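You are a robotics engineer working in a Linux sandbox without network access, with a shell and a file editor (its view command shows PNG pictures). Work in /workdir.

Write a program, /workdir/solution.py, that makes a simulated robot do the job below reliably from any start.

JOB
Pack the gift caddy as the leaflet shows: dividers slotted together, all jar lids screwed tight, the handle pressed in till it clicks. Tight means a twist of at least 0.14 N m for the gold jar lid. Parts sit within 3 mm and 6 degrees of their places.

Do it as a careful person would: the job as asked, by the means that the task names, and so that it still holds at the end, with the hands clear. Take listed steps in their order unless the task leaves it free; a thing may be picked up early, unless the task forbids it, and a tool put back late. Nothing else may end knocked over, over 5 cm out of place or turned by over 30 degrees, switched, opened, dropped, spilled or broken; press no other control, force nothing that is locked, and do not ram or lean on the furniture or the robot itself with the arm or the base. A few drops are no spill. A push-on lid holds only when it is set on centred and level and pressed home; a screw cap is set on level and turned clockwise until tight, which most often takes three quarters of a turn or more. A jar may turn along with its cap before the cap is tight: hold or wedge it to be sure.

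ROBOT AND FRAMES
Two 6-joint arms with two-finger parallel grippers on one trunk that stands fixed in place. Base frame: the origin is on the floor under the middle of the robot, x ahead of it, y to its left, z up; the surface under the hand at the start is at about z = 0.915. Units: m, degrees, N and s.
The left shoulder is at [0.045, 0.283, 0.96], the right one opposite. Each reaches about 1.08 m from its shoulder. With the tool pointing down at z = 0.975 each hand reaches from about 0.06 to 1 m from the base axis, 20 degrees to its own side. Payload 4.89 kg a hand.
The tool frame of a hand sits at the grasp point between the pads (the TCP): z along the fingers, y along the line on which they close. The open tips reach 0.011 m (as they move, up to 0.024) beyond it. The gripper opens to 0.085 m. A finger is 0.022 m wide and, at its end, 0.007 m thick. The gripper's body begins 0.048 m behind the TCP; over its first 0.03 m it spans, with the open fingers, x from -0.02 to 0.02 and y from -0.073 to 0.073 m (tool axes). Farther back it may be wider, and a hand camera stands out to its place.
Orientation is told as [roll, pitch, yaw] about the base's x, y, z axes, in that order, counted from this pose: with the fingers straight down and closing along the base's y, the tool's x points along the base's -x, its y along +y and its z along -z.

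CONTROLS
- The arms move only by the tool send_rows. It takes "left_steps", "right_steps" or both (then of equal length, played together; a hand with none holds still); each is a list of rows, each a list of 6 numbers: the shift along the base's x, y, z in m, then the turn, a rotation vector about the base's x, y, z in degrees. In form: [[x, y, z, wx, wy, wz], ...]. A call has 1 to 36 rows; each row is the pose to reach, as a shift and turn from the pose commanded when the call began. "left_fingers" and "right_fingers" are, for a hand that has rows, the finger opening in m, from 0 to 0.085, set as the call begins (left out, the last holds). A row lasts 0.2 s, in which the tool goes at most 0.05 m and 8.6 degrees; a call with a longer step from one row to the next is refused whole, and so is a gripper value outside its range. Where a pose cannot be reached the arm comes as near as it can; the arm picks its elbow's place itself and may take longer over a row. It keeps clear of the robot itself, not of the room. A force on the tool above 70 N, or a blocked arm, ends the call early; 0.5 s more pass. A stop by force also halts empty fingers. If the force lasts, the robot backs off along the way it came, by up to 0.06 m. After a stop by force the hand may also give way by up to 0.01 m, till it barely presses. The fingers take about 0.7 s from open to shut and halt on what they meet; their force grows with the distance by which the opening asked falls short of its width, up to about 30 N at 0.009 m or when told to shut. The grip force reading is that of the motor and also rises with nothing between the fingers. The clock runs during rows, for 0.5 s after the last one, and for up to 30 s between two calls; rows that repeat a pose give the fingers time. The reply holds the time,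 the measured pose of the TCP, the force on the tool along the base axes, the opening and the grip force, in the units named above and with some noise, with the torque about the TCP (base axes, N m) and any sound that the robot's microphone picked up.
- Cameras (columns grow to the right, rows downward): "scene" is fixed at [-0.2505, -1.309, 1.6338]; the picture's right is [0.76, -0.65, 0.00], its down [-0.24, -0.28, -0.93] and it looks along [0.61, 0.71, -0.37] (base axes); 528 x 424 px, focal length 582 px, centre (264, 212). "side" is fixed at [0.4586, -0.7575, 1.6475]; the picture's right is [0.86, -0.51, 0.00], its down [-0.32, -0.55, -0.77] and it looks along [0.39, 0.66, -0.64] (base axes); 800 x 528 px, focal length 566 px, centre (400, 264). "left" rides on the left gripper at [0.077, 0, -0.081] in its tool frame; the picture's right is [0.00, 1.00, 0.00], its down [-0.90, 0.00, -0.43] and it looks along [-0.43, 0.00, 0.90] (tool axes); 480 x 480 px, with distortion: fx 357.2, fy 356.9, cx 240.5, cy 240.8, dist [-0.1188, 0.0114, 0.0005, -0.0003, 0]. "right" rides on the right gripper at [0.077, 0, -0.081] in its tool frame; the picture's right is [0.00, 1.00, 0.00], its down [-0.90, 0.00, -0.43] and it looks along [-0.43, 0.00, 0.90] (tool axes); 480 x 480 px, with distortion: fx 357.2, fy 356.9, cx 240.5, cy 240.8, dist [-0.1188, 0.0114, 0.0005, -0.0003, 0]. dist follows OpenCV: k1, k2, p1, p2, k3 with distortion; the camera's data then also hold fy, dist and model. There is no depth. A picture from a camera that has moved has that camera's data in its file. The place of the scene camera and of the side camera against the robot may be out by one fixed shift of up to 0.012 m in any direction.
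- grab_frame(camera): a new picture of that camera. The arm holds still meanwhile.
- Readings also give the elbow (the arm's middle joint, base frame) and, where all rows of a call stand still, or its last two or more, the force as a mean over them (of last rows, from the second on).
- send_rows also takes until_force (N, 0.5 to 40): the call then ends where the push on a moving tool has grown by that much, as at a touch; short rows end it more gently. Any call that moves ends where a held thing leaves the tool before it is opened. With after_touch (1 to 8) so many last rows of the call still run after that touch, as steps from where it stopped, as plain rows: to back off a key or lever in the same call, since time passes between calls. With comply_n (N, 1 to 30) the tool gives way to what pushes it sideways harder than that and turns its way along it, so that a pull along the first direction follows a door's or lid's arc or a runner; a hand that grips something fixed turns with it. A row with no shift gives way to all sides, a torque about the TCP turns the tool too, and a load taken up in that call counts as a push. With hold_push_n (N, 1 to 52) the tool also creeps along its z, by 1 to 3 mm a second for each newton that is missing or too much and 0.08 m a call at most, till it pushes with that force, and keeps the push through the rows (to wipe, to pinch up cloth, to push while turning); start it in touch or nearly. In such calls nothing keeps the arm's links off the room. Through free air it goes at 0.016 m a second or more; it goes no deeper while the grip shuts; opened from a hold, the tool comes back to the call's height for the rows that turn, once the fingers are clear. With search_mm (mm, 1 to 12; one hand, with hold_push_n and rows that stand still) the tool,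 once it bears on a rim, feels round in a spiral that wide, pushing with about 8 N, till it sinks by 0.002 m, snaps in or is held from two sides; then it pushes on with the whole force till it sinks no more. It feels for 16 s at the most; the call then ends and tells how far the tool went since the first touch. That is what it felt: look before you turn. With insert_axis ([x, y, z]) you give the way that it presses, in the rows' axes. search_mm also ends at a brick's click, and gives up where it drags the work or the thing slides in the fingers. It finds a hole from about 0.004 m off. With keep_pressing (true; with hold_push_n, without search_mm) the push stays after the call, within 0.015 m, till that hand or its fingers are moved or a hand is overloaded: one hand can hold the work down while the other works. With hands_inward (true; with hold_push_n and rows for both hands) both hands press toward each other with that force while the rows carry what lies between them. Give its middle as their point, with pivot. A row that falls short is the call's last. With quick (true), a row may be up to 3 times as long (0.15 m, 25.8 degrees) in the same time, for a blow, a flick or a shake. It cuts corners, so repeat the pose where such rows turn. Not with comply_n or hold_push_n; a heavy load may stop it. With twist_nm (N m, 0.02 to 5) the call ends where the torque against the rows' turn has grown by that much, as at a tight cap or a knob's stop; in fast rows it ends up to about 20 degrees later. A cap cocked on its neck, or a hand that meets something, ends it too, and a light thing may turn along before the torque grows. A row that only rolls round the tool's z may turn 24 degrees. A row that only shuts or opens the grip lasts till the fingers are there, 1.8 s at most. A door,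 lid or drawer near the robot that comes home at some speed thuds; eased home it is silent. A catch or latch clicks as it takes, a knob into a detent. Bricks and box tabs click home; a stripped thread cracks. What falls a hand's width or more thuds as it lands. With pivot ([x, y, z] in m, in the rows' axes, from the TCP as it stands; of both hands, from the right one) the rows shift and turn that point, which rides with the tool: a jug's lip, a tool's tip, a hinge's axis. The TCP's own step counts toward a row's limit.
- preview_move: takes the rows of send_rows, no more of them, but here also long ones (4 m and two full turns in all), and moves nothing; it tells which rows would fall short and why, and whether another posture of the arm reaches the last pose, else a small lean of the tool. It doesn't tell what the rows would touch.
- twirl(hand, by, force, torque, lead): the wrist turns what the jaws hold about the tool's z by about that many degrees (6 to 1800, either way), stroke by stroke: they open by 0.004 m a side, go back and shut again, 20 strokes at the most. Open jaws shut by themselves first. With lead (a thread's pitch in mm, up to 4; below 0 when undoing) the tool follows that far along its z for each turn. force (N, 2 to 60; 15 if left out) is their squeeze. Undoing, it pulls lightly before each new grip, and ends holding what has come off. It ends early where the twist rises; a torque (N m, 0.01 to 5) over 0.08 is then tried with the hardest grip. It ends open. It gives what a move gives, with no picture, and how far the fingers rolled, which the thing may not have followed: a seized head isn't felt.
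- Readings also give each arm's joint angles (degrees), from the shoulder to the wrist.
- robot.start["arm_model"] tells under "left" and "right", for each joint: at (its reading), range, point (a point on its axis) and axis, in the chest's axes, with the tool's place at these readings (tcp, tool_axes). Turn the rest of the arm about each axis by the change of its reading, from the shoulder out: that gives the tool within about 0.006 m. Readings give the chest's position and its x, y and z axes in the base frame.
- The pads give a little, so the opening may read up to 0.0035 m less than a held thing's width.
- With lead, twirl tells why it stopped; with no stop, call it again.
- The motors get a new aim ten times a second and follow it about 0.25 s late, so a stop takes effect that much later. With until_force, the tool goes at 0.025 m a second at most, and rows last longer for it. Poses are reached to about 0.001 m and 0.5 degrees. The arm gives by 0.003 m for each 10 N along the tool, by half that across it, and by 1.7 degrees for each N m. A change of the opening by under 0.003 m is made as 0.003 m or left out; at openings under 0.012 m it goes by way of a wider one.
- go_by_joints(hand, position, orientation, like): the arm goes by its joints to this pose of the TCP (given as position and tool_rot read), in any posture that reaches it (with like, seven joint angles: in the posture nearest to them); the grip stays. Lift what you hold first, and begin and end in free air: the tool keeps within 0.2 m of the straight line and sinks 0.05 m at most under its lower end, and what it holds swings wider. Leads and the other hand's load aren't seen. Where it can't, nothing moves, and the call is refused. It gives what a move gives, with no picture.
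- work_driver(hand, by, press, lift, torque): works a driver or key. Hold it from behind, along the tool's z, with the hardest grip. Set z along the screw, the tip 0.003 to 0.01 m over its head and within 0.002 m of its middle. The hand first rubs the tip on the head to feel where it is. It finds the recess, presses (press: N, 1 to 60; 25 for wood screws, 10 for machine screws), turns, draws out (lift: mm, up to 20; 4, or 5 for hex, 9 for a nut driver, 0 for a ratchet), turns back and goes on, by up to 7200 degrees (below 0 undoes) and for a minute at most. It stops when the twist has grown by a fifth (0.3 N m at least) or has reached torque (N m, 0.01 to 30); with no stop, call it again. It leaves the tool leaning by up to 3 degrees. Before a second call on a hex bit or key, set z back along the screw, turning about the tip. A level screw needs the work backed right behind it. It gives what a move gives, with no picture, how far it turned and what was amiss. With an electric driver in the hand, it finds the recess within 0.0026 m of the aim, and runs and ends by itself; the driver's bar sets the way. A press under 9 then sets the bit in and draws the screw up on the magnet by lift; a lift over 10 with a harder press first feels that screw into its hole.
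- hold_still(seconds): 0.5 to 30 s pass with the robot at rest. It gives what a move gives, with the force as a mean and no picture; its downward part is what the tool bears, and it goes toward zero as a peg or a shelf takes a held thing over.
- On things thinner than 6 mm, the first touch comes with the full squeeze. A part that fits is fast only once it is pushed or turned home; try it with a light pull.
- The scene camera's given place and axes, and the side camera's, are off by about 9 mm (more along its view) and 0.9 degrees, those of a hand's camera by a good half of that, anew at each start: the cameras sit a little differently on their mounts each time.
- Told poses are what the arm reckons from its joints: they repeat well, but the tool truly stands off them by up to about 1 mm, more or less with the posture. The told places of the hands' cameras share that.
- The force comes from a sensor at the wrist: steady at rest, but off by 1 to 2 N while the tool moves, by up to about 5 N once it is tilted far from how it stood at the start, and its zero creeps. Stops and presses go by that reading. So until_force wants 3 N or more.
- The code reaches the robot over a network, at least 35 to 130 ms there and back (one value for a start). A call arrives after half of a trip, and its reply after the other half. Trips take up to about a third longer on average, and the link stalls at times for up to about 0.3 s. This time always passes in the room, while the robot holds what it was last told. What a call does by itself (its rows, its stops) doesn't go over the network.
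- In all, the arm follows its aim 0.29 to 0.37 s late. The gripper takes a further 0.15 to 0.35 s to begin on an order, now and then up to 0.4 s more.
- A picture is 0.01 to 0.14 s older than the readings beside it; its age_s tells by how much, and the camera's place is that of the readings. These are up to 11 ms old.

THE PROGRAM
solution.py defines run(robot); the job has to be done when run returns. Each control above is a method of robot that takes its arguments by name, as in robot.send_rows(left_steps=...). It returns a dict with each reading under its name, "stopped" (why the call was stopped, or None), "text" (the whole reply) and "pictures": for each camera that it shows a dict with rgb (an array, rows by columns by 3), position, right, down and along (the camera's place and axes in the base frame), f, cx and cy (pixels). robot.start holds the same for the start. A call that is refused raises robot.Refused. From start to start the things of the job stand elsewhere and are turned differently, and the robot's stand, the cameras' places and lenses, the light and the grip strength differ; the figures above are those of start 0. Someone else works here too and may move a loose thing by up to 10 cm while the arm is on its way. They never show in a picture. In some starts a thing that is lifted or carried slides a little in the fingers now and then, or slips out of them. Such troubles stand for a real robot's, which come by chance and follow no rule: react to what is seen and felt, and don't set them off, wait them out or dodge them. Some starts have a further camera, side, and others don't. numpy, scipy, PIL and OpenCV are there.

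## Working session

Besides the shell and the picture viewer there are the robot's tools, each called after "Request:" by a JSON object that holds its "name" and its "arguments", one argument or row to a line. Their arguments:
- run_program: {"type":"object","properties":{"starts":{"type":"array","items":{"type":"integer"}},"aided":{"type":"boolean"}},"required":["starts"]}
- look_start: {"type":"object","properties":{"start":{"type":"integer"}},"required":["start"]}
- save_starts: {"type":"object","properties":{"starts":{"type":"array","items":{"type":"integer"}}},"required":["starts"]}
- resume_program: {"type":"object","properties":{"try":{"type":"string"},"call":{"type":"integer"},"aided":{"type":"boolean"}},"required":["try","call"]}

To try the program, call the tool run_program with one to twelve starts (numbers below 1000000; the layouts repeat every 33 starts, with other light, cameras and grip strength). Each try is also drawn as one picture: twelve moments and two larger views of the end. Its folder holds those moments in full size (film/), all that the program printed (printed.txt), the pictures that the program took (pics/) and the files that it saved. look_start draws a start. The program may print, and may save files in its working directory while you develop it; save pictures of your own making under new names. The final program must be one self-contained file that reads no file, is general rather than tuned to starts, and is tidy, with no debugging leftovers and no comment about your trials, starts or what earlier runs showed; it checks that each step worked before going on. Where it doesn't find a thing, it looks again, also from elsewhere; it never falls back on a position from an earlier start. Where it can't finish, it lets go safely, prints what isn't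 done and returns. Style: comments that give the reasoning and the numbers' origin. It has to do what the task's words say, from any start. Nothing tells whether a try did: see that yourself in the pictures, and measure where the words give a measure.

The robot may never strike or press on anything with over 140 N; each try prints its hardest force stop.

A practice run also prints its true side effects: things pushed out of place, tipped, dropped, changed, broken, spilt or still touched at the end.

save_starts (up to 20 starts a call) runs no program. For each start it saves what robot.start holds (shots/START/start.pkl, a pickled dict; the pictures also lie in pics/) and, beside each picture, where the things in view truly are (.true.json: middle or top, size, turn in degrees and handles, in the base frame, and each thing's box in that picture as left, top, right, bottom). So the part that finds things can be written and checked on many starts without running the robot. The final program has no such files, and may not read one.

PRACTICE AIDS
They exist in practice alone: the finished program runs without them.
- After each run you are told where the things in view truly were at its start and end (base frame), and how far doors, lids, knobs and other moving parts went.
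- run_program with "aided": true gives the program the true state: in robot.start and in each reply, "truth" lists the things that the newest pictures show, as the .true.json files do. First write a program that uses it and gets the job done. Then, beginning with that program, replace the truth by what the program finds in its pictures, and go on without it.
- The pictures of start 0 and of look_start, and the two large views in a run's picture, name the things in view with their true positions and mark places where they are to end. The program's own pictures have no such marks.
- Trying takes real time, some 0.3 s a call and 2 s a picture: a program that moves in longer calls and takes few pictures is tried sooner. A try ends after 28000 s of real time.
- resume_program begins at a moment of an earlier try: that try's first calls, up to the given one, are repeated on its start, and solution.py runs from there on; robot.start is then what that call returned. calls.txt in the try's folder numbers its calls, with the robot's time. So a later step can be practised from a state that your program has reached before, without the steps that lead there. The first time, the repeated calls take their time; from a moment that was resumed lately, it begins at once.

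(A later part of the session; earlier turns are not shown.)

```bash
cd /workdir/dev; cat p00*.py p10_motion.py p20_view.py
```

```text
import itertools
from functools import lru_cache

import cv2
import numpy as np
from scipy.optimize import least_squares
from scipy.spatial.transform import Rotation

cv2.setNumThreads(1)        # the pictures are too small for threads to pay

# ---------------------------------------------------------------------------------------------
# Frames and motion
# ---------------------------------------------------------------------------------------------

COUNTER = 0.915                               # height of the work top, from the task
DOWN = np.diag([-1.0, 1.0, -1.0])             # tool axes (columns) at roll = pitch = yaw = 0
UP = np.array([0.0, 0.0, 1.0])
CAMERA_AT = np.array([0.077, 0.0, -0.081])    # hand camera in the tool frame, from the task
CAMERA_ALONG = np.array([-0.4305, 0.0, 0.9026])
OPEN = 0.085
LOST = "left the tool"                        # how a call tells that the fingers lost their hold


class Trouble(Exception):
    """A step did not work; the caller may try it again."""


class Dropped(Trouble):
    """What the hand carried has slipped out of it."""


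def vec(*values):
    return np.array(values, float)


def unit(v):
    return v / np.linalg.norm(v)


def turn(rotvec_deg):
    return Rotation.from_rotvec(np.radians(rotvec_deg)).as_matrix()


def rotvec(R):
    return Rotation.from_matrix(R).as_rotvec(degrees=True)


def about_z(deg):
    return turn([0.0, 0.0, deg])


def heading(deg):
    return vec(np.cos(np.radians(deg)), np.sin(np.radians(deg)), 0.0)


def bearing(v):
    return float(np.degrees(np.arctan2(v[1], v[0])))


def wrap(deg, period=360.0):
    return (deg + period / 2) % period - period / 2


def tool(yaw, lean=(0.0, 0.0, 0.0)):
    """Tool axes: fingers down, turned by yaw, then leaned by a level rotation vector."""
    return turn(lean) @ about_z(yaw) @ DOWN


def yaw_and_lean(R):
    """The inverse of tool()."""
    axis = np.cross(-UP, R[:, 2])
    size = np.linalg.norm(axis)
    lean = axis / max(size, 1e-12) * np.degrees(np.arctan2(size, -R[2, 2]))
    return bearing(-(turn(-lean) @ R)[:, 0]), lean


def tip_reach(width):
    """How far the finger tips stand beyond the TCP. Each finger swings on a 57 mm link, which
    gives the task's 11 mm when open and 24 mm when shut."""
    return 0.024 - 0.057 + np.sqrt(0.057 ** 2 - (width / 2 - 0.006) ** 2)


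class Pose:
    """A place and axes; calling it takes points from its own frame to the outer one."""

    def __init__(self, p, R=np.eye(3)):
        self.p, self.R = np.array(p, float), R

    def __call__(self, points):
        return self.p + np.asarray(points) @ self.R.T

    def __matmul__(self, other):
        return Pose(self(other.p), self.R @ other.R)

    def local(self, points):
        return (np.asarray(points) - self.p) @ self.R

    def moved(self, shift):
        return Pose(self.p + shift, self.R)

    def turned(self, rotvec_deg, about):
        return Pose(about + turn(rotvec_deg) @ (self.p - about), turn(rotvec_deg) @ self.R)

    def gap(self, other):
        """Distance (m) and angle (degrees) to another pose."""
        return np.linalg.norm(self.p - other.p), np.linalg.norm(rotvec(self.R @ other.R.T))

    @property
    def inverse(self):
        return Pose(-self.p @ self.R, self.R.T)

    @property
    def yaw(self):
        return bearing(self.R[:, 0])

    @property
    def tilt(self):
        return float(np.degrees(np.arccos(np.clip(self.R[2, 2], -1, 1))))


class Arm:
    """One arm with its gripper and camera."""

    def __init__(self, link, name):
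        self.link, self.name = link, name
        self.side = 1.0 if name == "left" else -1.0
        model = link.robot.start["arm_model"][name]
        self.shoulder = np.array(model["point"][0]) + link.robot.start["chest position"]
        self.mount = np.zeros(6)              # the camera's offset from its told place
        self.aim = self.pose                  # the commanded pose, from which rows count
        self.gain = np.ones(3)                # and what evens out its colour cast
        self.load = self.held = None          # the part in the fingers, and its pose in the tool frame

    def read(self, key):
        return np.array(self.link.reply[f"{self.name}_{key}"], float)

    @property
    def p(self):
        return self.read("position")

    @property
    def R(self):
        return Rotation.from_euler("xyz", self.read("tool_rot"), degrees=True).as_matrix() @ DOWN

    @property
    def width(self):
        return float(self.read("width"))

    @property
    def force(self):
        return self.read("wrist_force")

    @property
    def torque(self):
        return self.read("ft_torque")

    @property
    def pose(self):
        return Pose(self.p, self.R)

    def posture(self, pose):
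        """(length to spare before the elbow is straight, turn of the last joint) at a pose.
        The link lengths are those of robot.start["arm_model"]: 0.425 + 0.392 m to the wrist,
        which stands 0.134 m beside the arm's plane, then 0.1 m and 0.242 m to the TCP."""
        x, _, z = pose.R.T
        w = pose.p - 0.242 * z - self.shoulder
        out = np.hypot(w[0], w[1])
        if out < 0.25:
            return -1.0, 0.0
        azimuth = bearing(w) + self.side * np.degrees(np.arcsin(0.134 / out))
        link = unit(np.cross(z, heading(azimuth + 90)))
        wrist = w - 0.1 * link
        spare = 0.817 - np.hypot(wrist @ heading(azimuth), wrist[2])
        return spare, np.degrees(np.arctan2(-x @ np.cross(link, z), -x @ link))

    def reaches(self, pose, spare=0.006):
        left, roll = self.posture(pose)
        return left >= spare and abs(roll) < 165     # the joint ends at 175 degrees

    def within_reach(self, pose):
        """The pose, leaned outward about the finger tips as far as its distance calls for."""
        axis = unit(np.cross(pose.p - self.shoulder, UP))
        for lean in range(0, 50, 2):
            leaned = pose.turned(lean * axis, pose([0, 0, 0.02]))
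            if self.posture(leaned)[0] >= 0.012:
                return leaned
        raise Trouble(f"the {self.name} arm does not reach {np.round(pose.p, 2)}")

    def send(self, rows, fingers=None, **options):
        args = {f"{self.name}_steps": [[float(x) for x in row] for row in rows]}
        if fingers is not None:
            args[f"{self.name}_fingers"] = float(np.clip(fingers, 0.0, OPEN))
        stopped = self.link.call("send_rows", **args, **options)["stopped"]
        # The commanded pose is not told. The arm settles anywhere within about 0.7 mm and 0.4
        # degrees of it, so a reading corrects the reckoning by a third only, unless the call
        # ended elsewhere than its rows said.
        aim = Pose(self.aim.p + rows[-1][:3], turn(rows[-1][3:]) @ self.aim.R)
        miss, twist = aim.gap(self.pose)
        trust = 1.0 if stopped or miss > 0.002 or twist > 1.2 else 0.33
        self.aim = Pose(aim.p + trust * (self.p - aim.p), turn(trust * rotvec(self.R @ aim.R.T)) @ aim.R)
        if self.load:
            self.load.pose = self.pose @ self.held
            if stopped and LOST in stopped:
                raise Dropped(f"the {self.load.name} slipped out of the hand")
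        return stopped

    def path(self, goal, via=(), fingers=None, step=0.04, sweep_step=7.0, **options):
        """Goes by way of some points to a pose; gives the reason for a stop, if any.
        The yaw runs the way round that keeps the last joint inside its range."""
        start = self.aim
        corners = np.array([start.p, *via, goal.p])
        along = np.r_[0, np.cumsum(np.linalg.norm(np.diff(corners, axis=0), axis=1) + 1e-9)]
        (yaw0, lean0), (yaw1, lean1) = yaw_and_lean(start.R), yaw_and_lean(goal.R)
        roll = self.posture(goal)[1] - self.posture(start)[1]
        sweep = roll + wrap(yaw1 - yaw0 - roll)
        # A row may turn 8.6 degrees; the ramps below make the fastest row 1.25 times the mean.
        count = 1.25 * max(along[-1] / step, np.hypot(sweep, np.linalg.norm(lean1 - lean0)) / sweep_step)
        count = max(int(np.ceil(count)), 1)
        t = np.arange(1, count + 1) / count
        t = np.where(t < 0.2, t * t / 0.32, np.where(t > 0.8, 1 - (1 - t) ** 2 / 0.32, 1.25 * t - 0.125))
        poses = [Pose([np.interp(s * along[-1], along, c) for c in corners.T],
                      tool(yaw0 + s * sweep, lean0 + s * (lean1 - lean0))) for s in np.r_[t, 1]]
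        # A call takes 36 rows, and has to stay under half a turn for a rotation vector to be clear.
        calls = int(np.ceil(max(len(poses) / 36, abs(sweep) / 130)))
        for chunk in np.array_split(poses, calls):
            rows = [np.r_[pose.p - self.aim.p, rotvec(pose.R @ self.aim.R.T)] for pose in chunk]
            stopped = self.send(rows, fingers, **options)
            if stopped and LOST in stopped:     # empty fingers leaving what they pressed on
                return self.path(goal, (), fingers, step, sweep_step, **options)
            if stopped:
                return stopped
            fingers = None
        return None

    def go(self, goal, via=(), fingers=None, step=0.04):
        """A move through free air that has to arrive."""
        stopped = self.path(goal, via, fingers, step)
        if not stopped and (self.pose.gap(goal)[0] > 0.002 or self.pose.gap(goal)[1] > 1.2):
            stopped = self.path(goal)
        if stopped or self.pose.gap(goal)[0] > 0.004:
            raise Trouble(f"the {self.name} arm did not get to {np.round(goal.p, 2)}: {stopped}")

    def feel(self, goal, step, force=4.0):
        """A slow move that ends at a touch. Gives how far short of the goal that was, or None."""
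        stopped = self.path(goal, step=step, until_force=force)
        return self.pose.gap(goal)[0] if stopped else None

    def press(self, force, angle=0.0, **options):
        """Pushes along the fingers and, once the push has built up, turns clockwise by an angle.
        At 4 degrees a row, a stop by twist comes no more than 7 degrees late."""
        turns = [0] * 7 + list(np.linspace(0, angle, int(np.ceil(angle / 4)) + 1))
        stopped = self.send([np.r_[0, 0, 0, a * self.R[:, 2]] for a in turns], hold_push_n=force, **options)
        # The push stays on till the hand is moved; the arm has given by 3 mm for each 10 N.
        self.aim = self.pose.moved(0.0003 * force * self.R[:, 2])
        return stopped

    def fingers(self, width):
        self.send([np.zeros(6)] * 2, width)
        return self.width

    def let_go(self, width):
        self.load = None
        self.fingers(width)

    def picture(self):
        shot = self.link.robot.grab_frame(camera=self.name)["pictures"][self.name]
        return View(shot, self)


class Link:
    """The robot, with its newest readings."""

    def __init__(self, robot):
        self.robot, self.reply = robot, robot.start

    def call(self, control, **args):
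        self.reply = getattr(self.robot, control)(**args)
        return self.reply


# ---------------------------------------------------------------------------------------------
# Pictures
# ---------------------------------------------------------------------------------------------

# Each camera's colours are scaled so that the counter comes out as COUNTER_RGB. A colour is a list
# of boxes in the logarithms of (brightness, red / green, blue / green), with 20 added to each
# channel against the grain; the boxes span what lit and shaded faces show in the hand cameras.
COUNTER_RGB = vec(190, 160, 125)
COLOURS = {
    "pine": [((4.0, 5.15), (0.24, 0.45), (-0.72, -0.30))],
    "card": [((3.5, 5.0), (0.42, 0.90), (-0.25, 0.30))],
    "walnut": [((3.5, 4.58), (0.12, 0.48), (-0.45, 0.02))],
    "gold": [((4.2, 5.8), (0.05, 0.39), (-1.40, -0.55)), ((5.3, 6.0), (-0.30, 0.25), (-0.70, 0.25))],
    "tea": [((4.0, 5.4), (-0.60, 0.06), (0.13, 0.90))],
    "cocoa": [((4.0, 5.3), (-0.90, -0.17), (-0.32, 0.12))],
    "maple": [((3.9, 4.90), (0.36, 0.80), (-1.30, -0.20))],
    "honey": [((4.5, 5.3), (0.10, 0.34), (-2.20, -0.62))],
    "strawberry": [((3.9, 5.0), (0.58, 1.60), (-0.40, 0.10))],
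    "apricot": [((4.48, 5.3), (0.37, 0.66), (-2.20, -0.45))],
    "blueberry": [((3.7, 4.75), (0.12, 0.65), (0.07, 0.80))],
    "mint": [((3.9, 5.0), (-0.60, -0.04), (-1.20, -0.35))],
    "heart": [((3.7, 5.2), (0.62, 1.80), (-0.50, 0.25))],
}


class View:
    """A hand camera's picture with the geometry to go between pixels and the base frame."""

    def __init__(self, shot, arm):
        self.rgb = np.asarray(shot["rgb"])[..., :3].astype(np.uint8)
        self.told_p = np.array(shot["position"], float)
        axes = np.array([shot["right"], shot["down"], shot["along"]], float).T
        self.told_axes = Rotation.from_matrix(axes).as_matrix()
        self.K = vec([shot["f"], 0, shot["cx"]], [0, shot["fy"], shot["cy"]], [0, 0, 1])
        self.dist = np.array(shot["dist"], float)
        self.tool_p, self.tool_R, self.width = arm.p, arm.R, arm.width
        self.set_mount(arm.mount)
        self.gain, self.weight = arm.gain, 1.0
        self.clear = self.outside_fingers()
        # For edges: brightness, and colour differences that shadows and speckle hardly change.
        smooth = cv2.GaussianBlur(self.rgb.astype(np.float32), (0, 0), 0.7)
        self.smooth = np.round(smooth).astype(np.uint8)
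        r, g, b = np.moveaxis(np.log(smooth + 25), -1, 0)
        self.tones = np.dstack([smooth.mean(-1), 120 * (r - g), 90 * (b - g)]).astype(np.float32)

    def set_mount(self, mount):
        self.p = self.told_p + self.told_axes @ mount[:3]
        self.axes = self.told_axes @ turn(mount[3:])

    def carry(self, move):
        """Moves the camera's supposed place rigidly."""
        self.p, self.axes = move(self.p), move.R @ self.axes

    def project(self, points):
        """Pixels of points; those far outside the lens's field come out off the picture."""
        c = (points - self.p) @ self.axes
        depth = np.maximum(c[..., 2], 1e-3)
        x, y = c[..., 0] / depth, c[..., 1] / depth
        r2 = np.minimum(x * x + y * y, 2.0)
        k1, k2, p1, p2, k3 = self.dist
        radial = 1 + r2 * (k1 + r2 * (k2 + r2 * k3))
        u = x * radial + 2 * p1 * x * y + p2 * (r2 + 2 * x * x)
        v = y * radial + 2 * p2 * x * y + p1 * (r2 + 2 * y * y)
        return np.stack([u * self.K[0, 0] + self.K[0, 2], v * self.K[1, 1] + self.K[1, 2]], -1)

    def rays(self, pixels):
        flat = cv2.undistortPointsIter(np.array(pixels, float).reshape(-1, 1, 2), self.K, self.dist,
                                       None, None, (cv2.TERM_CRITERIA_COUNT, 12, 0))[:, 0]
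        return np.c_[flat, np.ones(len(flat))] @ self.axes.T

    def on_level(self, pixels, z):
        """Where the pixels' rays meet the level plane at height z."""
        rays = self.rays(pixels)
        return self.p + rays * ((z - self.p[2]) / np.minimum(rays[:, 2:], -1e-3))

    def outside_fingers(self):
        """Mask of the pixels that the camera's own gripper leaves free."""
        hidden = np.zeros(self.rgb.shape[:2], np.uint8)
        tip = tip_reach(self.width)
        # Cuts through a finger, as the pictures show it: (behind the tip, half width, thickness).
        cuts = [(0.0, 0.011, 0.007), (0.007, 0.011, 0.012), (0.028, 0.013, 0.016),
                (0.042, 0.019, 0.030), (0.065, 0.019, 0.050), (0.085, 0.019, 0.060)]
        for side in (-1, 1):
            for pair in zip(cuts, cuts[1:]):
                corners = vec(*[(x * half, side * (self.width / 2 + y * thick), tip - back)
                                for back, half, thick in pair for x in (-1, 1) for y in (0, 1)])
                pixels = self.project(self.tool_p + corners @ self.tool_R.T)
                cv2.fillConvexPoly(hidden, cv2.convexHull(np.round(pixels).astype(np.int32)), 1)
        return (cv2.dilate(hidden, np.ones((7, 7), np.uint8)) == 0).astype(np.float32)

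    def sample(self, image, pixels):
        """Bilinear values of a picture-sized array at pixels of any shape; 0 outside."""
        flat = np.clip(pixels, -9, 2000).reshape(-1, 2).astype(np.float32)
        padded = np.pad(flat, ((0, -len(flat) % 512), (0, 0))).reshape(-1, 512, 2)
        values = cv2.remap(image, padded, None, cv2.INTER_LINEAR)
        return values.reshape(-1, *image.shape[2:])[:len(flat)].reshape(pixels.shape[:-1] + image.shape[2:])

    def sees(self, points):
        return self.sample(self.clear, self.project(points)) > 0.99

    def likeness(self, colour, pixels):
        """How well the pixels fit one of COLOURS, from 0 to 1."""
        r, g, b = np.moveaxis(self.sample(self.smooth, pixels) * np.float32(self.gain) + 20, -1, 0)
        values = np.log([(r + g + b) / 3, r / g, b / g])
        fits = [np.prod([np.clip(0.5 + np.minimum(v - lo, hi - v) / soft, 0, 1)
                         for v, (lo, hi), soft in zip(values, box, (0.25, 0.1, 0.14))], 0)
                for box in COLOURS[colour]]
        return np.max(fits, 0)


def level_grid(centre, half, step, z):
    """Points of a level square, indexed [x, y]."""
    ticks = np.arange(-half, half + step / 2, step)
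    x, y = np.meshgrid(centre[0] + ticks, centre[1] + ticks, indexing="ij")
    return np.stack([x, y, np.full_like(x, z)], -1)


def speckle(view, grid):
    """The picture laid onto a grid with only its fine pattern left, and where it is valid."""
    pixels = view.project(grid)
    grey = np.log(view.sample(view.rgb.mean(-1, dtype=np.float32), pixels) + 10)
    fine = cv2.GaussianBlur(grey, (0, 0), 1.0) - cv2.GaussianBlur(grey, (0, 0), 5.0)
    return fine, view.sample(view.clear, pixels) > 0.99


def peak_offset(a, b, c):
    """Where a parabola through three equally spaced values peaks, from the middle one."""
    return np.clip(0.5 * (a - c) / np.minimum(a - 2 * b + c, -1e-9), -0.5, 0.5)


def speckle_matches(one, other, grid, search):
    """Pixel pairs that show the same spot of the counter in two views."""
    (a, a_valid), (b, b_valid) = speckle(one, grid), speckle(other, grid)
    half, pairs = 20, []
    edge = half + search
    for i in range(edge, len(grid) - edge, 24):
        for j in range(edge, len(grid) - edge, 24):
            patch = np.s_[i - half:i + half + 1, j - half:j + half + 1]
            # Speckle is faint; a strong pattern is the edge of something that stands up.
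            if not (a_valid[patch].all() and b_valid[patch].all()) or np.abs(a[patch]).max() > 0.2:
                continue
            score = cv2.matchTemplate(b[i - edge:i + edge + 1, j - edge:j + edge + 1], a[patch],
                                      cv2.TM_CCOEFF_NORMED)
            r, c = np.unravel_index(score.argmax(), score.shape)
            if score[r, c] > 0.65 and 0 < r < 2 * search and 0 < c < 2 * search:
                shift = vec(r - search + peak_offset(*score[r - 1:r + 2, c]),
                            c - search + peak_offset(*score[r, c - 1:c + 2]), 0)
                pairs.append([grid[i, j], grid[i, j] + shift * (grid[1, 0, 0] - grid[0, 0, 0])])
    pairs = np.array(pairs).reshape(-1, 2, 3)
    return one.project(pairs[:, 0]), other.project(pairs[:, 1])


def solve_mount(views):
    """The camera's offset on its mount: the one with which all views lay the counter's speckle
    on the same spots. Returns it with the remaining misfit (m) and the number of matches."""
    centre = np.mean([v.tool_p for v in views], 0)
    grid = level_grid(centre, 0.15, 0.0006, COUNTER)
    x = np.zeros(7)                                   # shift, turn, height of the counter
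    spread = vec(0.005, 0.005, 0.005, 0.6, 0.6, 0.6, 0.001)     # the task's error figures
    for search in (34, 6):                            # 20 mm covers twice the mount's error
        sets = [(a, b, *speckle_matches(a, b, grid, search))
                for k, a in enumerate(views) for b in views[k + 1:]]
        sets = [s for s in sets if len(s[2])]
        if sum(len(s[2]) for s in sets) < 60:
            return x[:6], np.inf, 0

        def misfit(x):
            for v in views:
                v.set_mount(x[:6])
            gaps = [(a.on_level(pa, COUNTER + x[6]) - b.on_level(pb, COUNTER + x[6]))[:, :2]
                    for a, b, pa, pb in sets]
            return np.r_[np.concatenate(gaps).ravel() / 0.0002, x / spread]

        x = least_squares(misfit, x, loss="soft_l1", x_scale=spread).x
        gaps = misfit(x)[:-7] * 0.0002
    return x[:6], float(np.median(np.abs(gaps))), len(gaps) // 2


def counter_gain(views):
    """The factors that bring the counter under the views' tools to COUNTER_RGB."""
    grid = level_grid(np.mean([v.tool_p for v in views], 0), 0.1, 0.005, COUNTER).reshape(-1, 3)
    seen = [v.sample(v.rgb, v.project(grid[v.sees(grid)])) for v in views]
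    return COUNTER_RGB / np.median(np.concatenate(seen), 0)
cat: 'p00*.py': No such file or directory
```

```bash
cd /workdir/dev; cat p30_shapes.py p40_fit.py p50_search.py p60_parts.py
```

```text
# ---------------------------------------------------------------------------------------------
# Shapes. Each stands on z = 0 of its own frame; labels and the caddy's heart face its -y.
# ---------------------------------------------------------------------------------------------

class Boxes:
    """A shape made of boxes, each given as (x0, x1, y0, y1, z0, z1) in mm."""

    def __init__(self, boxes, spacing=0.004):
        boxes = np.array(boxes, float) / 1000
        self.lo, self.hi = boxes[:, 0::2], boxes[:, 1::2]
        self.height = self.hi[:, 2].max()
        self.middle = (self.lo.min(0) + self.hi.max(0)) / 2
        self.radius = np.linalg.norm(self.hi.max(0) - self.middle)
        points, tangents, faces = [], [], []
        eye = np.eye(3)
        for lo, hi in zip(self.lo, self.hi):
            mid, half = (lo + hi) / 2, (hi - lo) / 2
            ticks = [(np.arange(n) + 0.5) / n * 2 - 1 for n in np.ceil(2 * half / spacing).astype(int)]
            for k in range(3):
                i, j = (k + 1) % 3, (k + 2) % 3
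                for a in (-1, 1):
                    for b in (-1, 1):
                        line = mid + half * (a * eye[i] + b * eye[j] + ticks[k][:, None] * eye[k])
                        # Where another box touches, the edge is no outer edge of the whole.
                        line = line[~self.inside(line + 1e-4 * (a * eye[i] - b * eye[j]))
                                    & ~self.inside(line - 1e-4 * (a * eye[i] - b * eye[j]))]
                        points.append(line)
                        tangents.append(np.tile(eye[k], (len(line), 1)))
                    u, v = [g.reshape(-1, 1) for g in np.meshgrid(ticks[i][::2], ticks[j][::2])]
                    faces.append(mid + half * (a * eye[k] + u * eye[i] + v * eye[j]))
        self.points, self.tangents = np.concatenate(points), np.concatenate(tangents)
        self.faces = np.concatenate(faces)
        self.hull = self.points

    def inside(self, points):
        return ((points[..., None, :] > self.lo) & (points[..., None, :] < self.hi)).all(-1).any(-1)

    def distance(self, points):
        """From each point to the nearest box; below 0 inside."""
        out = np.maximum(self.lo - points[:, None], points[:, None] - self.hi)
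        return (np.linalg.norm(np.maximum(out, 0), axis=-1) + np.minimum(out.max(-1), 0)).min(-1)

    def hides(self, points, eye):
        """Whether the shape lies between each point and the eye (slab test)."""
        ray = (eye - points)[:, None] + 1e-12
        t0, t1 = (self.lo + 5e-5 - points[:, None]) / ray, (self.hi - 5e-5 - points[:, None]) / ray
        enter, leave = np.minimum(t0, t1).max(-1), np.maximum(t0, t1).min(-1)
        return ((enter < leave) & (leave > 0) & (enter < 1)).any(-1)

    def edges(self, eye):
        shown = ~self.hides(self.points, eye)
        return self.points[shown], self.tangents[shown]


class Turned:
    """A round shape, given by its outline as (radius, height) in mm from the foot to the top.
    The rings listed in `marked` show as edges even where they are not on the silhouette."""

    def __init__(self, outline, marked, spacing=0.003):
        self.outline, self.marked, self.spacing = np.array(outline, float) / 1000, marked, spacing
        self.height = self.outline[:, 1].max()
        self.middle = vec(0, 0, self.height / 2)
        self.radius = np.linalg.norm(self.outline - self.middle[1:], axis=1).max()
        closed = np.r_[[[0, self.outline[0, 1]]], self.outline, [[0, self.outline[-1, 1]]]]
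        self.strips = list(zip(closed, closed[1:]))
        self.normals = [unit(vec(b[1] - a[1], a[0] - b[0])) for a, b in self.strips]
        self.faces = np.concatenate([self.ring(*(a + (b - a) * t), 2 * spacing)[0] for a, b in self.strips
                                     for t in self.ticks(a, b, 2 * spacing)])
        self.hull = np.concatenate([self.ring(r, z, 0.004)[0] for r, z in self.outline])

    @staticmethod
    def ticks(a, b, spacing):
        count = int(np.ceil(np.linalg.norm(b - a) / spacing))
        return (np.arange(count) + 0.5) / count

    @staticmethod
    def ring(r, z, spacing):
        angle = np.linspace(0, 2 * np.pi, int(np.ceil(2 * np.pi * r / spacing)), endpoint=False)
        c, s = np.cos(angle), np.sin(angle)
        return np.c_[r * c, r * s, z + 0 * c], np.c_[-s, c, 0 * c]

    def inside(self, points):
        radius = np.interp(points[..., 2], self.outline[:, 1], self.outline[:, 0], 0, 0)
        return np.hypot(points[..., 0], points[..., 1]) < radius - 2e-4

    def distance(self, points):
        """From each point to the cylinder round the shape; below 0 inside."""
        return np.maximum(np.hypot(points[:, 0], points[:, 1]) - self.outline[:, 0].max(),
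                          np.abs(points[:, 2] - self.middle[2]) - self.middle[2])

    def hides(self, points, eye):
        ray = eye - points
        ray /= np.linalg.norm(ray, axis=1, keepdims=True)
        nearest = ((self.middle - points) * ray).sum(1, keepdims=True)
        steps = np.maximum(nearest + np.linspace(-0.6, 0.6, 50) * max(self.height, 0.05), 0.002)
        return self.inside(points[:, None] + steps[..., None] * ray[:, None]).any(1)

    def edges(self, eye):
        points, tangents = [], []
        for k, (r, z) in enumerate(self.outline):
            ring, along = self.ring(r, z, self.spacing)
            facing = [((eye - ring) * np.c_[ring[:, :2] / r * n[0], n[1] + 0 * ring[:, 2]]).sum(1) > 0
                      for n in self.normals[k:k + 2]]
            keep = (facing[0] | facing[1]) if k in self.marked else (facing[0] ^ facing[1])
            points.append(ring[keep])
            tangents.append(along[keep])
        for (a, b), n in zip(self.strips[1:-1], self.normals[1:-1]):
            # The rays graze a cone where its normal is square to them.
            grazing = (n @ a - n[1] * eye[2]) / (n[0] * np.hypot(eye[0], eye[1]) + 1e-12)
            for sign in (-1, 1) if abs(grazing) < 1 else ():
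                out = heading(bearing(eye) + sign * np.degrees(np.arccos(grazing)))
                line = a + (b - a) * self.ticks(a, b, self.spacing)[:, None]
                points.append(line[:, :1] * out + line[:, 1:] * UP)
                tangents.append(np.tile(unit((b - a)[0] * out + (b - a)[1] * UP), (len(line), 1)))
        points, tangents = np.concatenate(points), np.concatenate(tangents)
        shown = ~self.hides(points, eye)
        return points[shown], tangents[shown]


def mirrored(*boxes):
    """The boxes with their mirror images in x and y, each once."""
    return sorted({(*sorted((a * x0, a * x1)), *sorted((b * y0, b * y1)), z0, z1)
                   for x0, x1, y0, y1, z0, z1 in boxes for a in (-1, 1) for b in (-1, 1)})


# Sizes in mm, measured in rectified hand camera pictures.
CADDY = Boxes(mirrored((-128.6, 128.6, -66.8, 66.8, 0, 8),            # floor
                       (-128.6, 128.6, 60.2, 66.8, 8, 50.3),          # long walls
                       (120.15, 128.6, -60.2, 60.2, 8, 50.3),         # end walls
                       (120.15, 128.6, -16, 16, 50.3, 117.2),         # uprights
                       (120.15, 128.6, 6.4, 16, 117.2, 134.6)))       # their forks
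LONG = Boxes(mirrored((-119, 119, -1.5, 1.5, 0, 21), (1.9, 58.1, -1.5, 1.5, 21, 42),
                      (61.9, 119, -1.5, 1.5, 21, 42)), 0.003)
SHORT = Boxes(mirrored((-59, 59, -1.5, 1.5, 21, 41.8), (2, 59, -1.5, 1.5, 0, 21)), 0.003)
HANDLE = Boxes(mirrored((-130.2, 130.2, -5.8, 5.8, 0.5, 14), (130.2, 134, -10.3, 10.3, 0, 15)), 0.003)
TIN = Boxes([(-21.7, 21.7, -21.7, 21.7, 0, 64), (-22.8, 22.8, -22.8, 22.8, 64, 75.2)], 0.003)
# A jar's clear neck (39.5 mm across, up to 66 mm) hardly shows; the jam inside it does.
JAR = Turned([(20.9, 0), (22.9, 3), (22.9, 48.7), (19.75, 54.4), (16.75, 54.5), (16.75, 60.4)], (3, 5))
JAR_GLASS = Turned([(23.5, 0), (23.5, 50), (19.75, 54.4), (19.75, 66)], (3,))
BOTTLE = Turned([(20.5, 0), (22.5, 3), (22.5, 52), (10, 71), (10, 77.5), (11.8, 77.6), (11.8, 91.3)], (5, 6))
LID = Turned([(22.4, 0), (22.4, 13.2)], (1,))

# ---------------------------------------------------------------------------------------------
# Fitting shapes to pictures
# ---------------------------------------------------------------------------------------------

EDGE_STEP = 5.0     # tone change per pixel that counts as half an edge; grain gives about 1 to 2


def in_sight(points, view, others):
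    """Which points the view has in its field, and hidden by none of the (shape, pose) pairs."""
    keep = view.sees(points)
    rays = view.p - points
    rays /= np.linalg.norm(rays, axis=1, keepdims=True)
    for shape, pose in others:
        offset = pose(shape.middle) - points
        near = keep & ((offset ** 2).sum(1) - (offset * rays).sum(1) ** 2 < shape.radius ** 2)
        if near.any():
            keep[near] = ~shape.hides(pose.local(points[near]), pose.local(view.p))
    return keep


def shown_edges(shape, pose, view, others=()):
    """Points and directions, in the shape's frame, of the edges that the view should show."""
    points, tangents = shape.edges(pose.local(view.p))
    keep = in_sight(pose(points), view, others)
    return points[keep], tangents[keep]


def edge_normals(view, points, tangents):
    """Pixels of edge points with the unit vectors along and across the edge in the picture."""
    pixels = view.project(points)
    along = view.project(points + 1e-4 * tangents) - pixels
    along /= np.linalg.norm(along, axis=1, keepdims=True) + 1e-12
    return pixels, along, along[:, ::-1] * [1, -1]


def nearest_edges(view, points, tangents, reach):
    """Seeks the picture's edge within `reach` pixels across each model edge.
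    Gives the pixel found, the direction across the edge and a weight from 0 to 1."""
    pixels, along, across = edge_normals(view, points, tangents)
    offsets = np.arange(-reach - 1, reach + 1.25, 0.5)
    strip = (pixels[:, None, None] + offsets[:, None, None] * across[:, None, None]
             + np.arange(-2, 2.1)[:, None] * along[:, None, None])
    profile = view.sample(view.tones, strip).mean(2)
    strength = np.linalg.norm(profile[:, 2:] - profile[:, :-2], axis=-1)
    middle, offsets = strength[:, 1:-1], offsets[2:-2]
    peaks = (middle >= strength[:, :-2]) & (middle >= strength[:, 2:])
    merit = peaks * np.sqrt(middle) * np.exp(-0.5 * (offsets / (0.8 * reach)) ** 2)
    rows, best = np.arange(len(points)), merit.argmax(1)
    shift = offsets[best] + 0.5 * peak_offset(*[strength[rows, best + k] for k in range(3)])
    found = middle[rows, best] * peaks[rows, best]
    return pixels + shift[:, None] * across, across, found ** 2 / (found ** 2 + EDGE_STEP ** 2)


def fit(shape, guess, views, spread, others=(), reaches=(5, 3, 2, 2), axes=np.eye(3)):
    """Moves the pose till the shape's edges lie on the pictures' edges. `spread` says how far the
    guess may be off: along each of the axes in m (its middle), and about each in degrees.
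    Gives the pose and the share of its shown edges that the pictures bear out."""
    spread = np.array(spread, float)
    centre, x, support = guess(shape.middle), np.zeros(6), 0.0

    def posed(x):
        R = turn(axes @ x[3:]) @ guess.R
        return Pose(centre + axes @ x[:3] - R @ shape.middle, R)

    for k, reach in enumerate(reaches):
        pose = posed(x)
        if k % 2 == 0:          # what is hidden changes little from one round to the next
            shown = [(view, *shown_edges(shape, pose, view, others)) for view in views]
        seen = [(view, points, *nearest_edges(view, pose(points), tangents @ pose.R.T, reach))
                for view, points, tangents in shown if len(points) >= 5]
        if not seen:
            return guess, 0.0
        weight = np.concatenate([s[4] for s in seen])
        trust = np.concatenate([np.full(len(s[1]), s[0].weight) for s in seen])

        def gaps(x):
            pose = posed(x)
            return np.concatenate([((v.project(pose(q)) - at) * across).sum(1) for v, q, at, across, _ in seen])

        # The steps are so small that the gaps are linear in them.
        gap, start = gaps(x), x
        slope = np.stack([(gaps(x + step) - gap) / step.sum() for step in np.diag([1e-5] * 3 + [1e-2] * 3)], 1) * spread
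        for _ in range(4):
            left = gap + slope @ ((x - start) / spread)
            # Neighbouring edge points err together, so each counts as if good to 2 pixels only.
            w = trust * weight / (1 + (left / (0.25 * reach)) ** 2) / 2.0 ** 2
            x = x - spread * np.linalg.solve(np.einsum("ni,n,nj->ij", slope, w, slope) + np.eye(6),
                                             (w * left) @ slope + x / spread)
        support = float(np.mean(weight * (np.abs(gaps(x)) < 1.2)))
    return posed(x), support


# ---------------------------------------------------------------------------------------------
# Searching the counter
# ---------------------------------------------------------------------------------------------

CELL = 0.002        # grid of the maps; a pixel covers about 1 mm at the distance of an overview
MARGIN = 72         # cells round the searched area, for the caddy's half diagonal
SIGHT = 0.62        # beyond this a pixel covers more than a cell's worth of detail
WAYS = 8            # edge directions told apart


class Maps:
    """The views laid onto level planes. Seen so, a level edge or a point of a thing falls on the
    same cell in every view, and moving the thing only shifts its pattern."""

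    def __init__(self, views, lo, hi):
        self.views, self.lo = views, np.array(lo[:2])
        self.count = np.ceil((np.array(hi[:2]) - self.lo) / (2 * CELL)).astype(int) + 1
        self.ticks = [self.lo[k] + CELL * np.arange(-MARGIN, 2 * self.count[k] + MARGIN) for k in (0, 1)]
        self.layers = {}

    def patches(self, z):
        """For each view: the block of cells round its field, their pixels, and which it sees."""
        border = vec(*[(u, v) for u in (0, 240, 479) for v in (0, 240, 479)])
        for view in self.views:
            field = np.clip(view.on_level(border, z), view.p - 0.8 * SIGHT, view.p + 0.8 * SIGHT)
            block = tuple(slice(*np.searchsorted(t, (c.min(), c.max()))) for t, c in zip(self.ticks, field.T))
            x, y = np.meshgrid(self.ticks[0][block[0]], self.ticks[1][block[1]], indexing="ij")
            if min(x.shape) > 3:
                grid = np.dstack([x, y, np.full_like(x, z)])
                pixels = view.project(grid).astype(np.float32)
                yield view, block, pixels, view.sample(view.clear, pixels) * (((grid - view.p) ** 2).sum(-1) < SIGHT ** 2)

    def layer(self, z, what):
        """Mean over the views of a colour's likeness, or of the edges that run one way (0 to 255)."""
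        if (z, what) not in self.layers:
            kinds = [what] if what in COLOURS else range(WAYS)
            *sums, watchers = np.zeros((len(kinds) + 1, *map(len, self.ticks)), np.float32)
            for view, block, pixels, clear in self.patches(z):
                watchers[block] += clear
                if what in COLOURS:
                    sums[0][block] += view.likeness(what, pixels) * clear
                    continue
                tones = view.sample(view.tones, pixels)
                dx, dy = [cv2.Sobel(tones, -1, *d, scale=0.125) for d in ((0, 1), (1, 0))]
                xx, yy, xy = [np.einsum("ijk,ijk->ij", a, b) for a, b in ((dx, dx), (dy, dy), (dx, dy))]
                strength = (xx + yy) / (xx + yy + EDGE_STEP ** 2) * cv2.erode(clear, None)
                for k in kinds:
                    c, s, _ = np.float32(heading(180 * k / WAYS + 90))
                    share = (c * c * xx + s * s * yy + 2 * c * s * xy) / (xx + yy + 1e-6)
                    sums[k][block] += cv2.dilate(strength * np.square(share * share * share), None)
            self.layers.update({(z, k): np.uint8(255 * total / np.maximum(watchers, 1)) for k, total in zip(kinds, sums)})
        return self.layers[z, what]

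    def mean(self, points, whats, step):
        """For each place of the area: the mean of the layers under the points moved there."""
        total = np.zeros(self.count, np.uint16)
        cells = np.round(points[:, :2] / CELL).astype(int) + MARGIN
        for (i, j), z, what in zip(cells, np.round(points[:, 2] / step) * step, whats):
            total += self.layer(round(z, 4), what)[i:i + 2 * self.count[0]:2, j:j + 2 * self.count[1]:2]
        return total / np.float32(255 * len(points))

    def likely(self, shape, colour, rest, yaws):
        """Places for a shape that lies as `rest` does, turned by one of the yaws: best first."""
        points, tangents = shape.edges(rest.local(rest(shape.middle) + 5 * UP + [0.01, 0.01, 0]))
        points, tangents = rest(points), tangents @ rest.R.T
        # Low edges are mostly hidden in a slanted view; upright ones are not level.
        keep = (np.abs(tangents[:, 2]) < 0.5) & (points[:, 2] > COUNTER + 0.3 * (points[:, 2].max() - COUNTER))
        pick = np.random.default_rng(0).permutation
        chosen = pick(np.flatnonzero(keep))[:160]
        points, tangents, faces = points[chosen], tangents[chosen], pick(rest(shape.faces))[:100]
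        faces = faces + 0.15 * (rest(shape.middle) - faces)
        # Just outside the shape the colour should end; that rules out the borders of large areas.
        lo, hi = faces.min(0) - 0.016, faces.max(0) + 0.016
        round_it = [(1 - t) * lo + t * hi for t in vec(*[c for u in np.linspace(0, 1, 8) for side in (0, 1)
                                                         for c in ((u, side, 0.5), (side, u, 0.5))])]
        scores = []
        for yaw in yaws:
            Q = about_z(yaw)
            ways = [int(round((bearing(t) + yaw) / 180 * WAYS)) % WAYS for t in tangents]
            inside, outside = [self.mean(p @ Q.T, [colour] * len(p), 0.012) for p in (faces, np.array(round_it))]
            scores.append(self.mean(points @ Q.T, ways, 0.004) * np.sqrt(np.maximum(inside - 0.8 * outside, 0)))
        best, which = np.max(scores, 0), np.argmax(scores, 0)
        while best.max() > 0.1:
            i, j = np.unravel_index(best.argmax(), best.shape)
            yield Pose([*(self.lo + 2 * CELL * vec(i, j)), 0], about_z(yaws[which[i, j]])) @ rest
            best[max(i - 2, 0):i + 3, max(j - 2, 0):j + 3] = 0      # a fit reaches that far


def colour_share(shape, colour, pose, views, others=()):
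    """How much of the shape's shown surface has the colour."""
    values, some = [[]], shape.faces[::1 + len(shape.faces) // 250]
    for view in views:
        points = some[~shape.hides(some, pose.local(view.p))]
        points = pose(points + 0.1 * (shape.middle - points))
        points = points[in_sight(points, view, others)]
        if len(points):
            values.append(view.likeness(colour, view.project(points)))
    values = np.concatenate(values)
    return float(values.sum() / max(len(values), 15))

# ---------------------------------------------------------------------------------------------
# The parts, their places in the caddy, and how the hand may hold them
# ---------------------------------------------------------------------------------------------

BOARD = COUNTER + 0.009     # top of the board and of the tray on which the parts are laid out


@lru_cache(None)
def hand_shape(width_mm):
    """The hand in its tool frame: pads, fingers, links, body, wrist and camera. The sizes are the
    task's, and those of the fingers' backs as the cameras show them."""
    w, tip = width_mm / 2, 1000 * tip_reach(width_mm / 1000)
    links = 61 + 12 * width_mm / 85
    return Boxes(mirrored((-11, 11, w, w + 6.5, tip - 8.5, tip), (-11, 11, w, w + 12, tip - 36, tip - 8.5),
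                          (-19, 19, w, w + 24, tip - 42, tip - 36), (-19, 19, w, w + 36, -48, tip - 42),
                          (-20, 20, -links, links, -78, -48), (-45, 45, -45, 45, -240, -78))
                 + [(45, 102, -25, 25, -125, -72)], 0.05)


def grips(width, tips, yaws, leans):
    """Tool poses in a part's frame, each with a cost: the finger tips' middle at one of `tips`
    (mm), the hand turned by a yaw and leaned about the line on which the fingers close."""
    found = []
    for tip, yaw, lean in itertools.product(tips, yaws, leans):
        R = tool(yaw) @ turn([0, lean, 0])
        found.append((Pose(vec(*tip) / 1000 - R[:, 2] * tip_reach(width), R), abs(lean) / 8))
    return found


class Part:
    """One thing of the job. `seat` is its place in the caddy's frame (x, y, z in mm, and yaw),
    `period` the turn after which it looks the same (0: round), `hand` the arm on its side."""

    def __init__(self, name, shape, colour, hand, seat, period, width, holds):
        self.name, self.shape, self.colour, self.hand = name, shape, colour, hand
        self.seat = Pose(vec(*seat[:3]) / 1000, about_z(seat[3]))
        self.period, self.width, self.holds = period, width, holds
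        self.pose = None            # in the base frame, once found
        self.sure = False           # whether nothing has happened to it since
        self.packed = False
        self.jar = None             # for a lid, the jar that it goes on

    def solid(self):
        """Points all over it, to keep the hand clear of."""
        shape = JAR_GLASS if self.shape is JAR else self.shape
        return self.pose(np.r_[shape.faces, shape.hull])

    def seats(self):
        return [self.seat @ Pose(np.zeros(3), about_z(yaw)) for yaw in range(0, 360, self.period or 10)]


def leaflet_parts():
    """The parts in the leaflet's order. Seen from the heart's side, x runs to the right; the cells
    are 60 mm squares, and each aim lies between a cell's middle and that of its clear space."""
    every, leans = range(0, 360, 10), (0, -8, 8, -16, 16, -24, 24)
    # A short divider is held off its middle, where the fingers pass the long one and the uprights.
    long = grips(0.003, [(0, 0, 24)], (0, 180), leans)
    short = grips(0.003, [(-37, 0, 24), (37, 0, 24)], (0, 180), leans)
    tin = grips(0.047, [(0, 0, 55)], (0, 90, 180, 270), leans)
    cap = grips(0.0236, [(0, 0, 77)], every, leans)
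    neck = grips(0.0395, [(0, 0, 55.5)], every, leans)
    rim = grips(0.046, [(0, 0, 3.5)], every, leans)
    # The handle lies far out, where the hand has to lean about it; it then rolls to fit the pads.
    bar = [(hold.turned([lean, 0, 0], vec(0, 0, 0.007)).moved(abs(lean) * 0.00015 * UP), abs(lean) / 4)
           for hold, _ in grips(0.012, [(0, 0, 3)], (0, 180), (0,)) for lean in range(-25, 26, 5)]
    xs = (-90.4, -30, 30, 90.4)
    parts = [
        Part("long divider", LONG, "card", "left", (0, 0, 8, 0), 180, 0.003, long),
        *[Part(f"short divider {k + 1}", SHORT, "card", "left", (x, 0, 8, 90), 180, 0.003, short)
          for k, x in enumerate((-60, 0, 60))],
        Part("cocoa tin", TIN, "cocoa", "left", (xs[2], 30.4, 8, 0), 90, 0.047, tin),
        Part("tea tin", TIN, "tea", "left", (xs[1], 30.4, 8, 0), 90, 0.047, tin),
        Part("maple syrup", BOTTLE, "maple", "right", (xs[0], 30.4, 8, 0), 0, 0.0236, cap),
        Part("honey", BOTTLE, "honey", "right", (xs[3], 30.4, 8, 0), 0, 0.0236, cap),
        *[Part(f"{jam} jar", JAR, jam, "right", (x, -30.4, 8, 0), 0, 0.0395, neck)
          for jam, x in zip(("strawberry", "apricot", "blueberry", "mint"), xs)],
        *[Part(f"lid {k + 1}", LID, "gold", "right", (x, -30.4, 64.5, 0), 0, 0.046, rim) for k, x in enumerate(xs)],
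        Part("handle", HANDLE, "walnut", "right", (0, 0, 116.7, 0), 180, 0.012, bar),
    ]
    for jar, lid in zip(parts[8:12], parts[12:16]):
        lid.jar = jar
    return parts


def caddy_part():
    """The caddy is held by a long wall, between two ribs."""
    walls = grips(0.0066, [(x, y, 24) for x in (-30, 30) for y in (-63.5, 63.5)], (0, 180), (0, -10, 10))
    return Part("caddy", CADDY, "pine", "left", (0, 0, 0, 0), 360, 0.0066, walls)


def heart_share(pose, views):
    """How red the spot is where the caddy's heart would be; None if no view faces that wall."""
    spot = pose(vec(*[(x, -0.0668, z) for x in np.linspace(-0.076, -0.064, 4) for z in (0.021, 0.026, 0.031)]))
    shares = [view.likeness("heart", view.project(spot)).mean() for view in views
              if unit(spot.mean(0) - view.p) @ pose.R[:, 1] > 0.2 and view.sees(spot).all()]
    return max(shares, default=None)
```

```bash
cd /workdir/dev; cat p70_scene.py
```

```text
# ---------------------------------------------------------------------------------------------
# Knowing where things are
# ---------------------------------------------------------------------------------------------

WORK_SPOT = vec(0.57, 0.03, COUNTER)    # free counter that both arms reach with the hand upright
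AREA = (0.45, -0.78), (1.06, 0.86)      # the part of the counter within the arms' reach
SURE = 0.30         # rating from which a part counts as seen; look-alikes stay under about 0.2
CLEAR = 0.60        # rating that no fit with edges mistaken for each other reaches


def look_pose(target, yaw, dip, distance):
    """Tool pose whose camera looks at the target along a bearing, `dip` degrees below level."""
    R = tool(yaw, (64.5 - dip) * heading(yaw - 90))
    return Pose(target - R @ (distance * CAMERA_ALONG + CAMERA_AT), R)


class Scene:
    """The two arms, the parts, and all the looking that keeps the parts' poses up to date."""

    def __init__(self, robot):
        self.link = Link(robot)
        self.arms = {name: Arm(self.link, name) for name in ("left", "right")}
        self.caddy, self.parts = caddy_part(), leaflet_parts()

    def other(self, arm):
        return self.arms["right" if arm.name == "left" else "left"]

    def known(self, but=None):
        return [part for part in [self.caddy, *self.parts] if part.pose is not None and part is not but]

    def covers(self, part, at=None):
        """What may hide some of the part: (shape, pose) of its neighbours."""
        at = part.pose if at is None else at
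        return [(o.shape, o.pose) for o in self.known(part)
                if np.linalg.norm(o.pose.p - at.p) < (0.3 if CADDY in (o.shape, part.shape) else 0.16)]

    def set_caddy(self, pose):
        for part in self.parts:
            if part.packed:
                part.pose = pose @ self.caddy.pose.inverse @ part.pose
        self.caddy.pose = pose

    def calibrate(self, arm):
        """Finds the camera's place on its mount from five views of the bare counter. Turning the
        hand shows the sideways errors; the two leaned views show those of height and tilt."""
        for x, y in ((0.58, 0.25), (0.56, 0.12), (0.55, 0.33)):
            views = []
            for z, R in ((1.10, tool(90)), (1.15, tool(45, (0, 15, 0))), (1.10, tool(0)),
                         (1.08, tool(-45, (10, 10, 0))), (1.10, tool(-90))):
                arm.go(Pose([x, arm.side * y, z], R), fingers=OPEN)
                views.append(arm.picture())
            mount, misfit, matches = solve_mount(views)
            if misfit < 0.0003 and matches > 100:       # sound matches agree to about 0.1 mm
                arm.mount, arm.gain = mount, counter_gain(views)
                return
        raise Trouble(f"the {arm.name} camera could not be calibrated")

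    def overview(self, arm):
        """Views of the arm's half of the counter, near and far; it ends over its own side."""
        views = []
        for x, y, yaw, dip in ((0.66, 0.02, -10, 66), (0.84, 0.08, -15, 58), (0.88, 0.27, 0, 62),
                               (0.88, 0.42, 20, 58), (0.80, 0.55, 15, 62), (0.64, 0.36, 0, 66)):
            pose = look_pose(vec(x, arm.side * y, COUNTER), arm.side * yaw, dip, 0.46)
            arm.go(arm.within_reach(pose), fingers=OPEN)
            views.append(arm.picture())
        return views

    def rate(self, part, pose, views, spread, reaches=(6, 4, 2, 2), more=(), axes=np.eye(3)):
        """Fits the part near a pose. The rating is high only if both edges and colour agree."""
        views = [v for v in views if np.linalg.norm(v.p - pose.p) < SIGHT]
        covers = self.covers(part, pose) + list(more)
        pose, support = fit(part.shape, pose, views, spread, covers, reaches, axes)
        share = colour_share(part.shape, part.colour, pose, views, covers) if views else 0.0
        return pose, support ** 2 * np.sqrt(min(share / 0.4, 1))

    def rate_widely(self, part, pose, views, spread, more=(), axes=np.eye(3), tries=24):
        """The same from many first guesses, scattered as widely as `spread` says, for a part that
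        may be farther off than one fit reaches. It ends at the first clear match."""
        scatter = np.random.default_rng(0).normal(size=(tries, 6)) * spread
        best = pose, 0.0
        for x in [np.zeros(6), *scatter]:
            guess = pose.turned(axes @ x[3:], pose(part.shape.middle)).moved(axes @ x[:3])
            best = max(best, self.rate(part, guess, views, 0.6 * vec(*spread), (8, 5, 3, 2), more, axes), key=lambda f: f[1])
            if best[1] > CLEAR:
                break
        return self.rate(part, best[0], views, 0.6 * vec(*spread), (3, 2, 2), more, axes)

    def search(self, part, maps):
        """The best-rated place for the part in the maps that no other known part takes up."""
        reach = np.linalg.norm(part.shape.faces[:, :2], axis=1).max()
        step = np.degrees(0.005 / reach)        # the ends then miss by 2.5 mm at most
        yaws = np.arange(0, min(part.period, 180), step) if part.period else [0]
        level = COUNTER if part is self.caddy else (COUNTER + BOARD) / 2
        tilt = 0.2 if part is self.caddy else 0.5
        best = None, 0.0
        guesses = (g for g in maps.likely(part.shape, part.colour, Pose([0, 0, level]), yaws) if not self.taken(part, g))
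        for guess in itertools.islice(guesses, 14):
            found = self.rate(part, guess, maps.views, (0.004, 0.004, 0.001 if part is self.caddy else 0.004, tilt, tilt, 3))
            if found[1] > best[1] and not self.taken(part, found[0]):
                best = found
        if part.shape is LID and 0.1 < best[1] < CLEAR:     # it may lean on the tray's edge
            best = self.rate_widely(part, best[0], maps.views, (0.003, 0.003, 0.003, 12, 12, 1))
        return best

    def taken(self, part, pose):
        """Whether the part would cut into another known one there, as a look-alike does."""
        inner = pose(0.3 * part.shape.middle + 0.7 * part.shape.faces[::5])
        return any(np.mean(o.shape.distance(o.pose.local(inner)) < 0.002) > 0.15 for o in self.known(part)
                   if np.linalg.norm(o.pose.p - pose.p) < 0.3)

    def survey(self):
        views = []
        for arm in self.arms.values():
            self.calibrate(arm)
            views += self.overview(arm)
        maps = Maps(views, *AREA)
        for part in [self.caddy, *self.parts]:
            pose, rating = self.search(part, maps)
            note(part, pose, rating)
            if rating > SURE:
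                part.pose, part.sure = pose, True
        if self.caddy.pose is not None:
            self.face_heart(views)

    def face_heart(self, views):
        """The caddy's shape is the same both ways round; the heart tells which is its front.
        Returns whether the heart itself was seen."""
        flipped = self.caddy.pose @ Pose(np.zeros(3), about_z(180))
        here, there = heart_share(self.caddy.pose, views), heart_share(flipped, views)
        if (there or 0) > max(here or 0, 0.4) or (there is None and here is not None and here < 0.1):
            self.caddy.pose = flipped
        return max(here or 0, there or 0) > 0.4

    def find(self, part, arm):
        """Looks for a part that is not where it was thought to be: first round its last place,
        from three sides, then over the whole counter."""
        last, part.pose = part.pose, None
        for wide in (False, True):
            if wide:
                views, area = [], AREA
                for looker in self.arms.values():
                    self.rise(looker)
                    self.stand_aside(self.other(looker))
                    views += self.overview(looker)
            elif last is None:
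                continue
            else:
                views, area = [], (last.p[:2] - 0.16, last.p[:2] + 0.16)    # moves go up to 0.1 m
                self.rise(arm)
                out = bearing(last.p - arm.shoulder)
                for yaw in (-35, 0, 35):
                    arm.go(arm.within_reach(look_pose(last.p, out + yaw, 58, 0.38)), fingers=OPEN)
                    views.append(arm.picture())
            pose, rating = self.search(part, Maps(views, *area))
            note(part, pose, rating)
            if rating > SURE:
                part.pose, part.sure = pose, True
                if part is self.caddy:
                    self.face_heart(views)
                return views
        raise Trouble(f"the {part.name} is not to be found")

    def rise(self, arm, level=1.09):
        """Takes the TCP straight up to where the empty hand clears the caddy's uprights."""
        if arm.p[2] < level - 0.002:
            arm.go(arm.within_reach(arm.pose.moved((level - arm.p[2]) * UP)))

    def stand_aside(self, arm):
        goal = Pose([0.5, arm.side * 0.42, 1.2], tool(0))
        if arm.pose.gap(goal)[0] > 0.01:
            self.rise(arm)
            arm.go(goal, fingers=OPEN)

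    def watch(self, arm, spot):
        """Sets an idle arm's camera where it sees a spot of the caddy from the side, with its
        fingers 0.17 m short of it: out of the way of the working hand and its camera."""
        goal = look_pose(vec(spot[0], spot[1], COUNTER + 0.075), -arm.side * 52, 32, 0.36)
        if arm.pose.gap(goal)[0] > 0.005:
            self.rise(arm)
            arm.go(goal, fingers=OPEN)

    def hand_cover(self, arm):
        return hand_shape(round(1000 * arm.width)), arm.pose

    def two_views(self, arm, more=()):
        """The working hand's view and the watching one's, both laid on the caddy as the working
        hand sees it. What the two arms disagree on, about 1 mm, drops out that way."""
        watcher = self.other(arm)
        side, own = watcher.picture(), arm.picture()
        more = [*more, self.hand_cover(arm)]
        seen, rating = self.rate(self.caddy, self.caddy.pose, [side], (0.003, 0.003, 0.0015, 0.15, 0.15, 1), more=more)
        note(self.caddy, seen, rating, "side")
        if rating < 0.2:
            raise Moved("the caddy is not where it was")
        pose, support = fit(CADDY, seen, [own], (0.0012, 0.0012, 0.0008, 0.1, 0.1, 0.3),
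                            self.covers(self.caddy) + more[:-1], (5, 3, 2, 2))
        note(self.caddy, pose, support, "own")
        side.carry(pose @ seen.inverse)
        self.set_caddy(pose)
        return [own, side]


class Moved(Trouble):
    pass


def note(part, pose, rating, tag=""):
    pass
```

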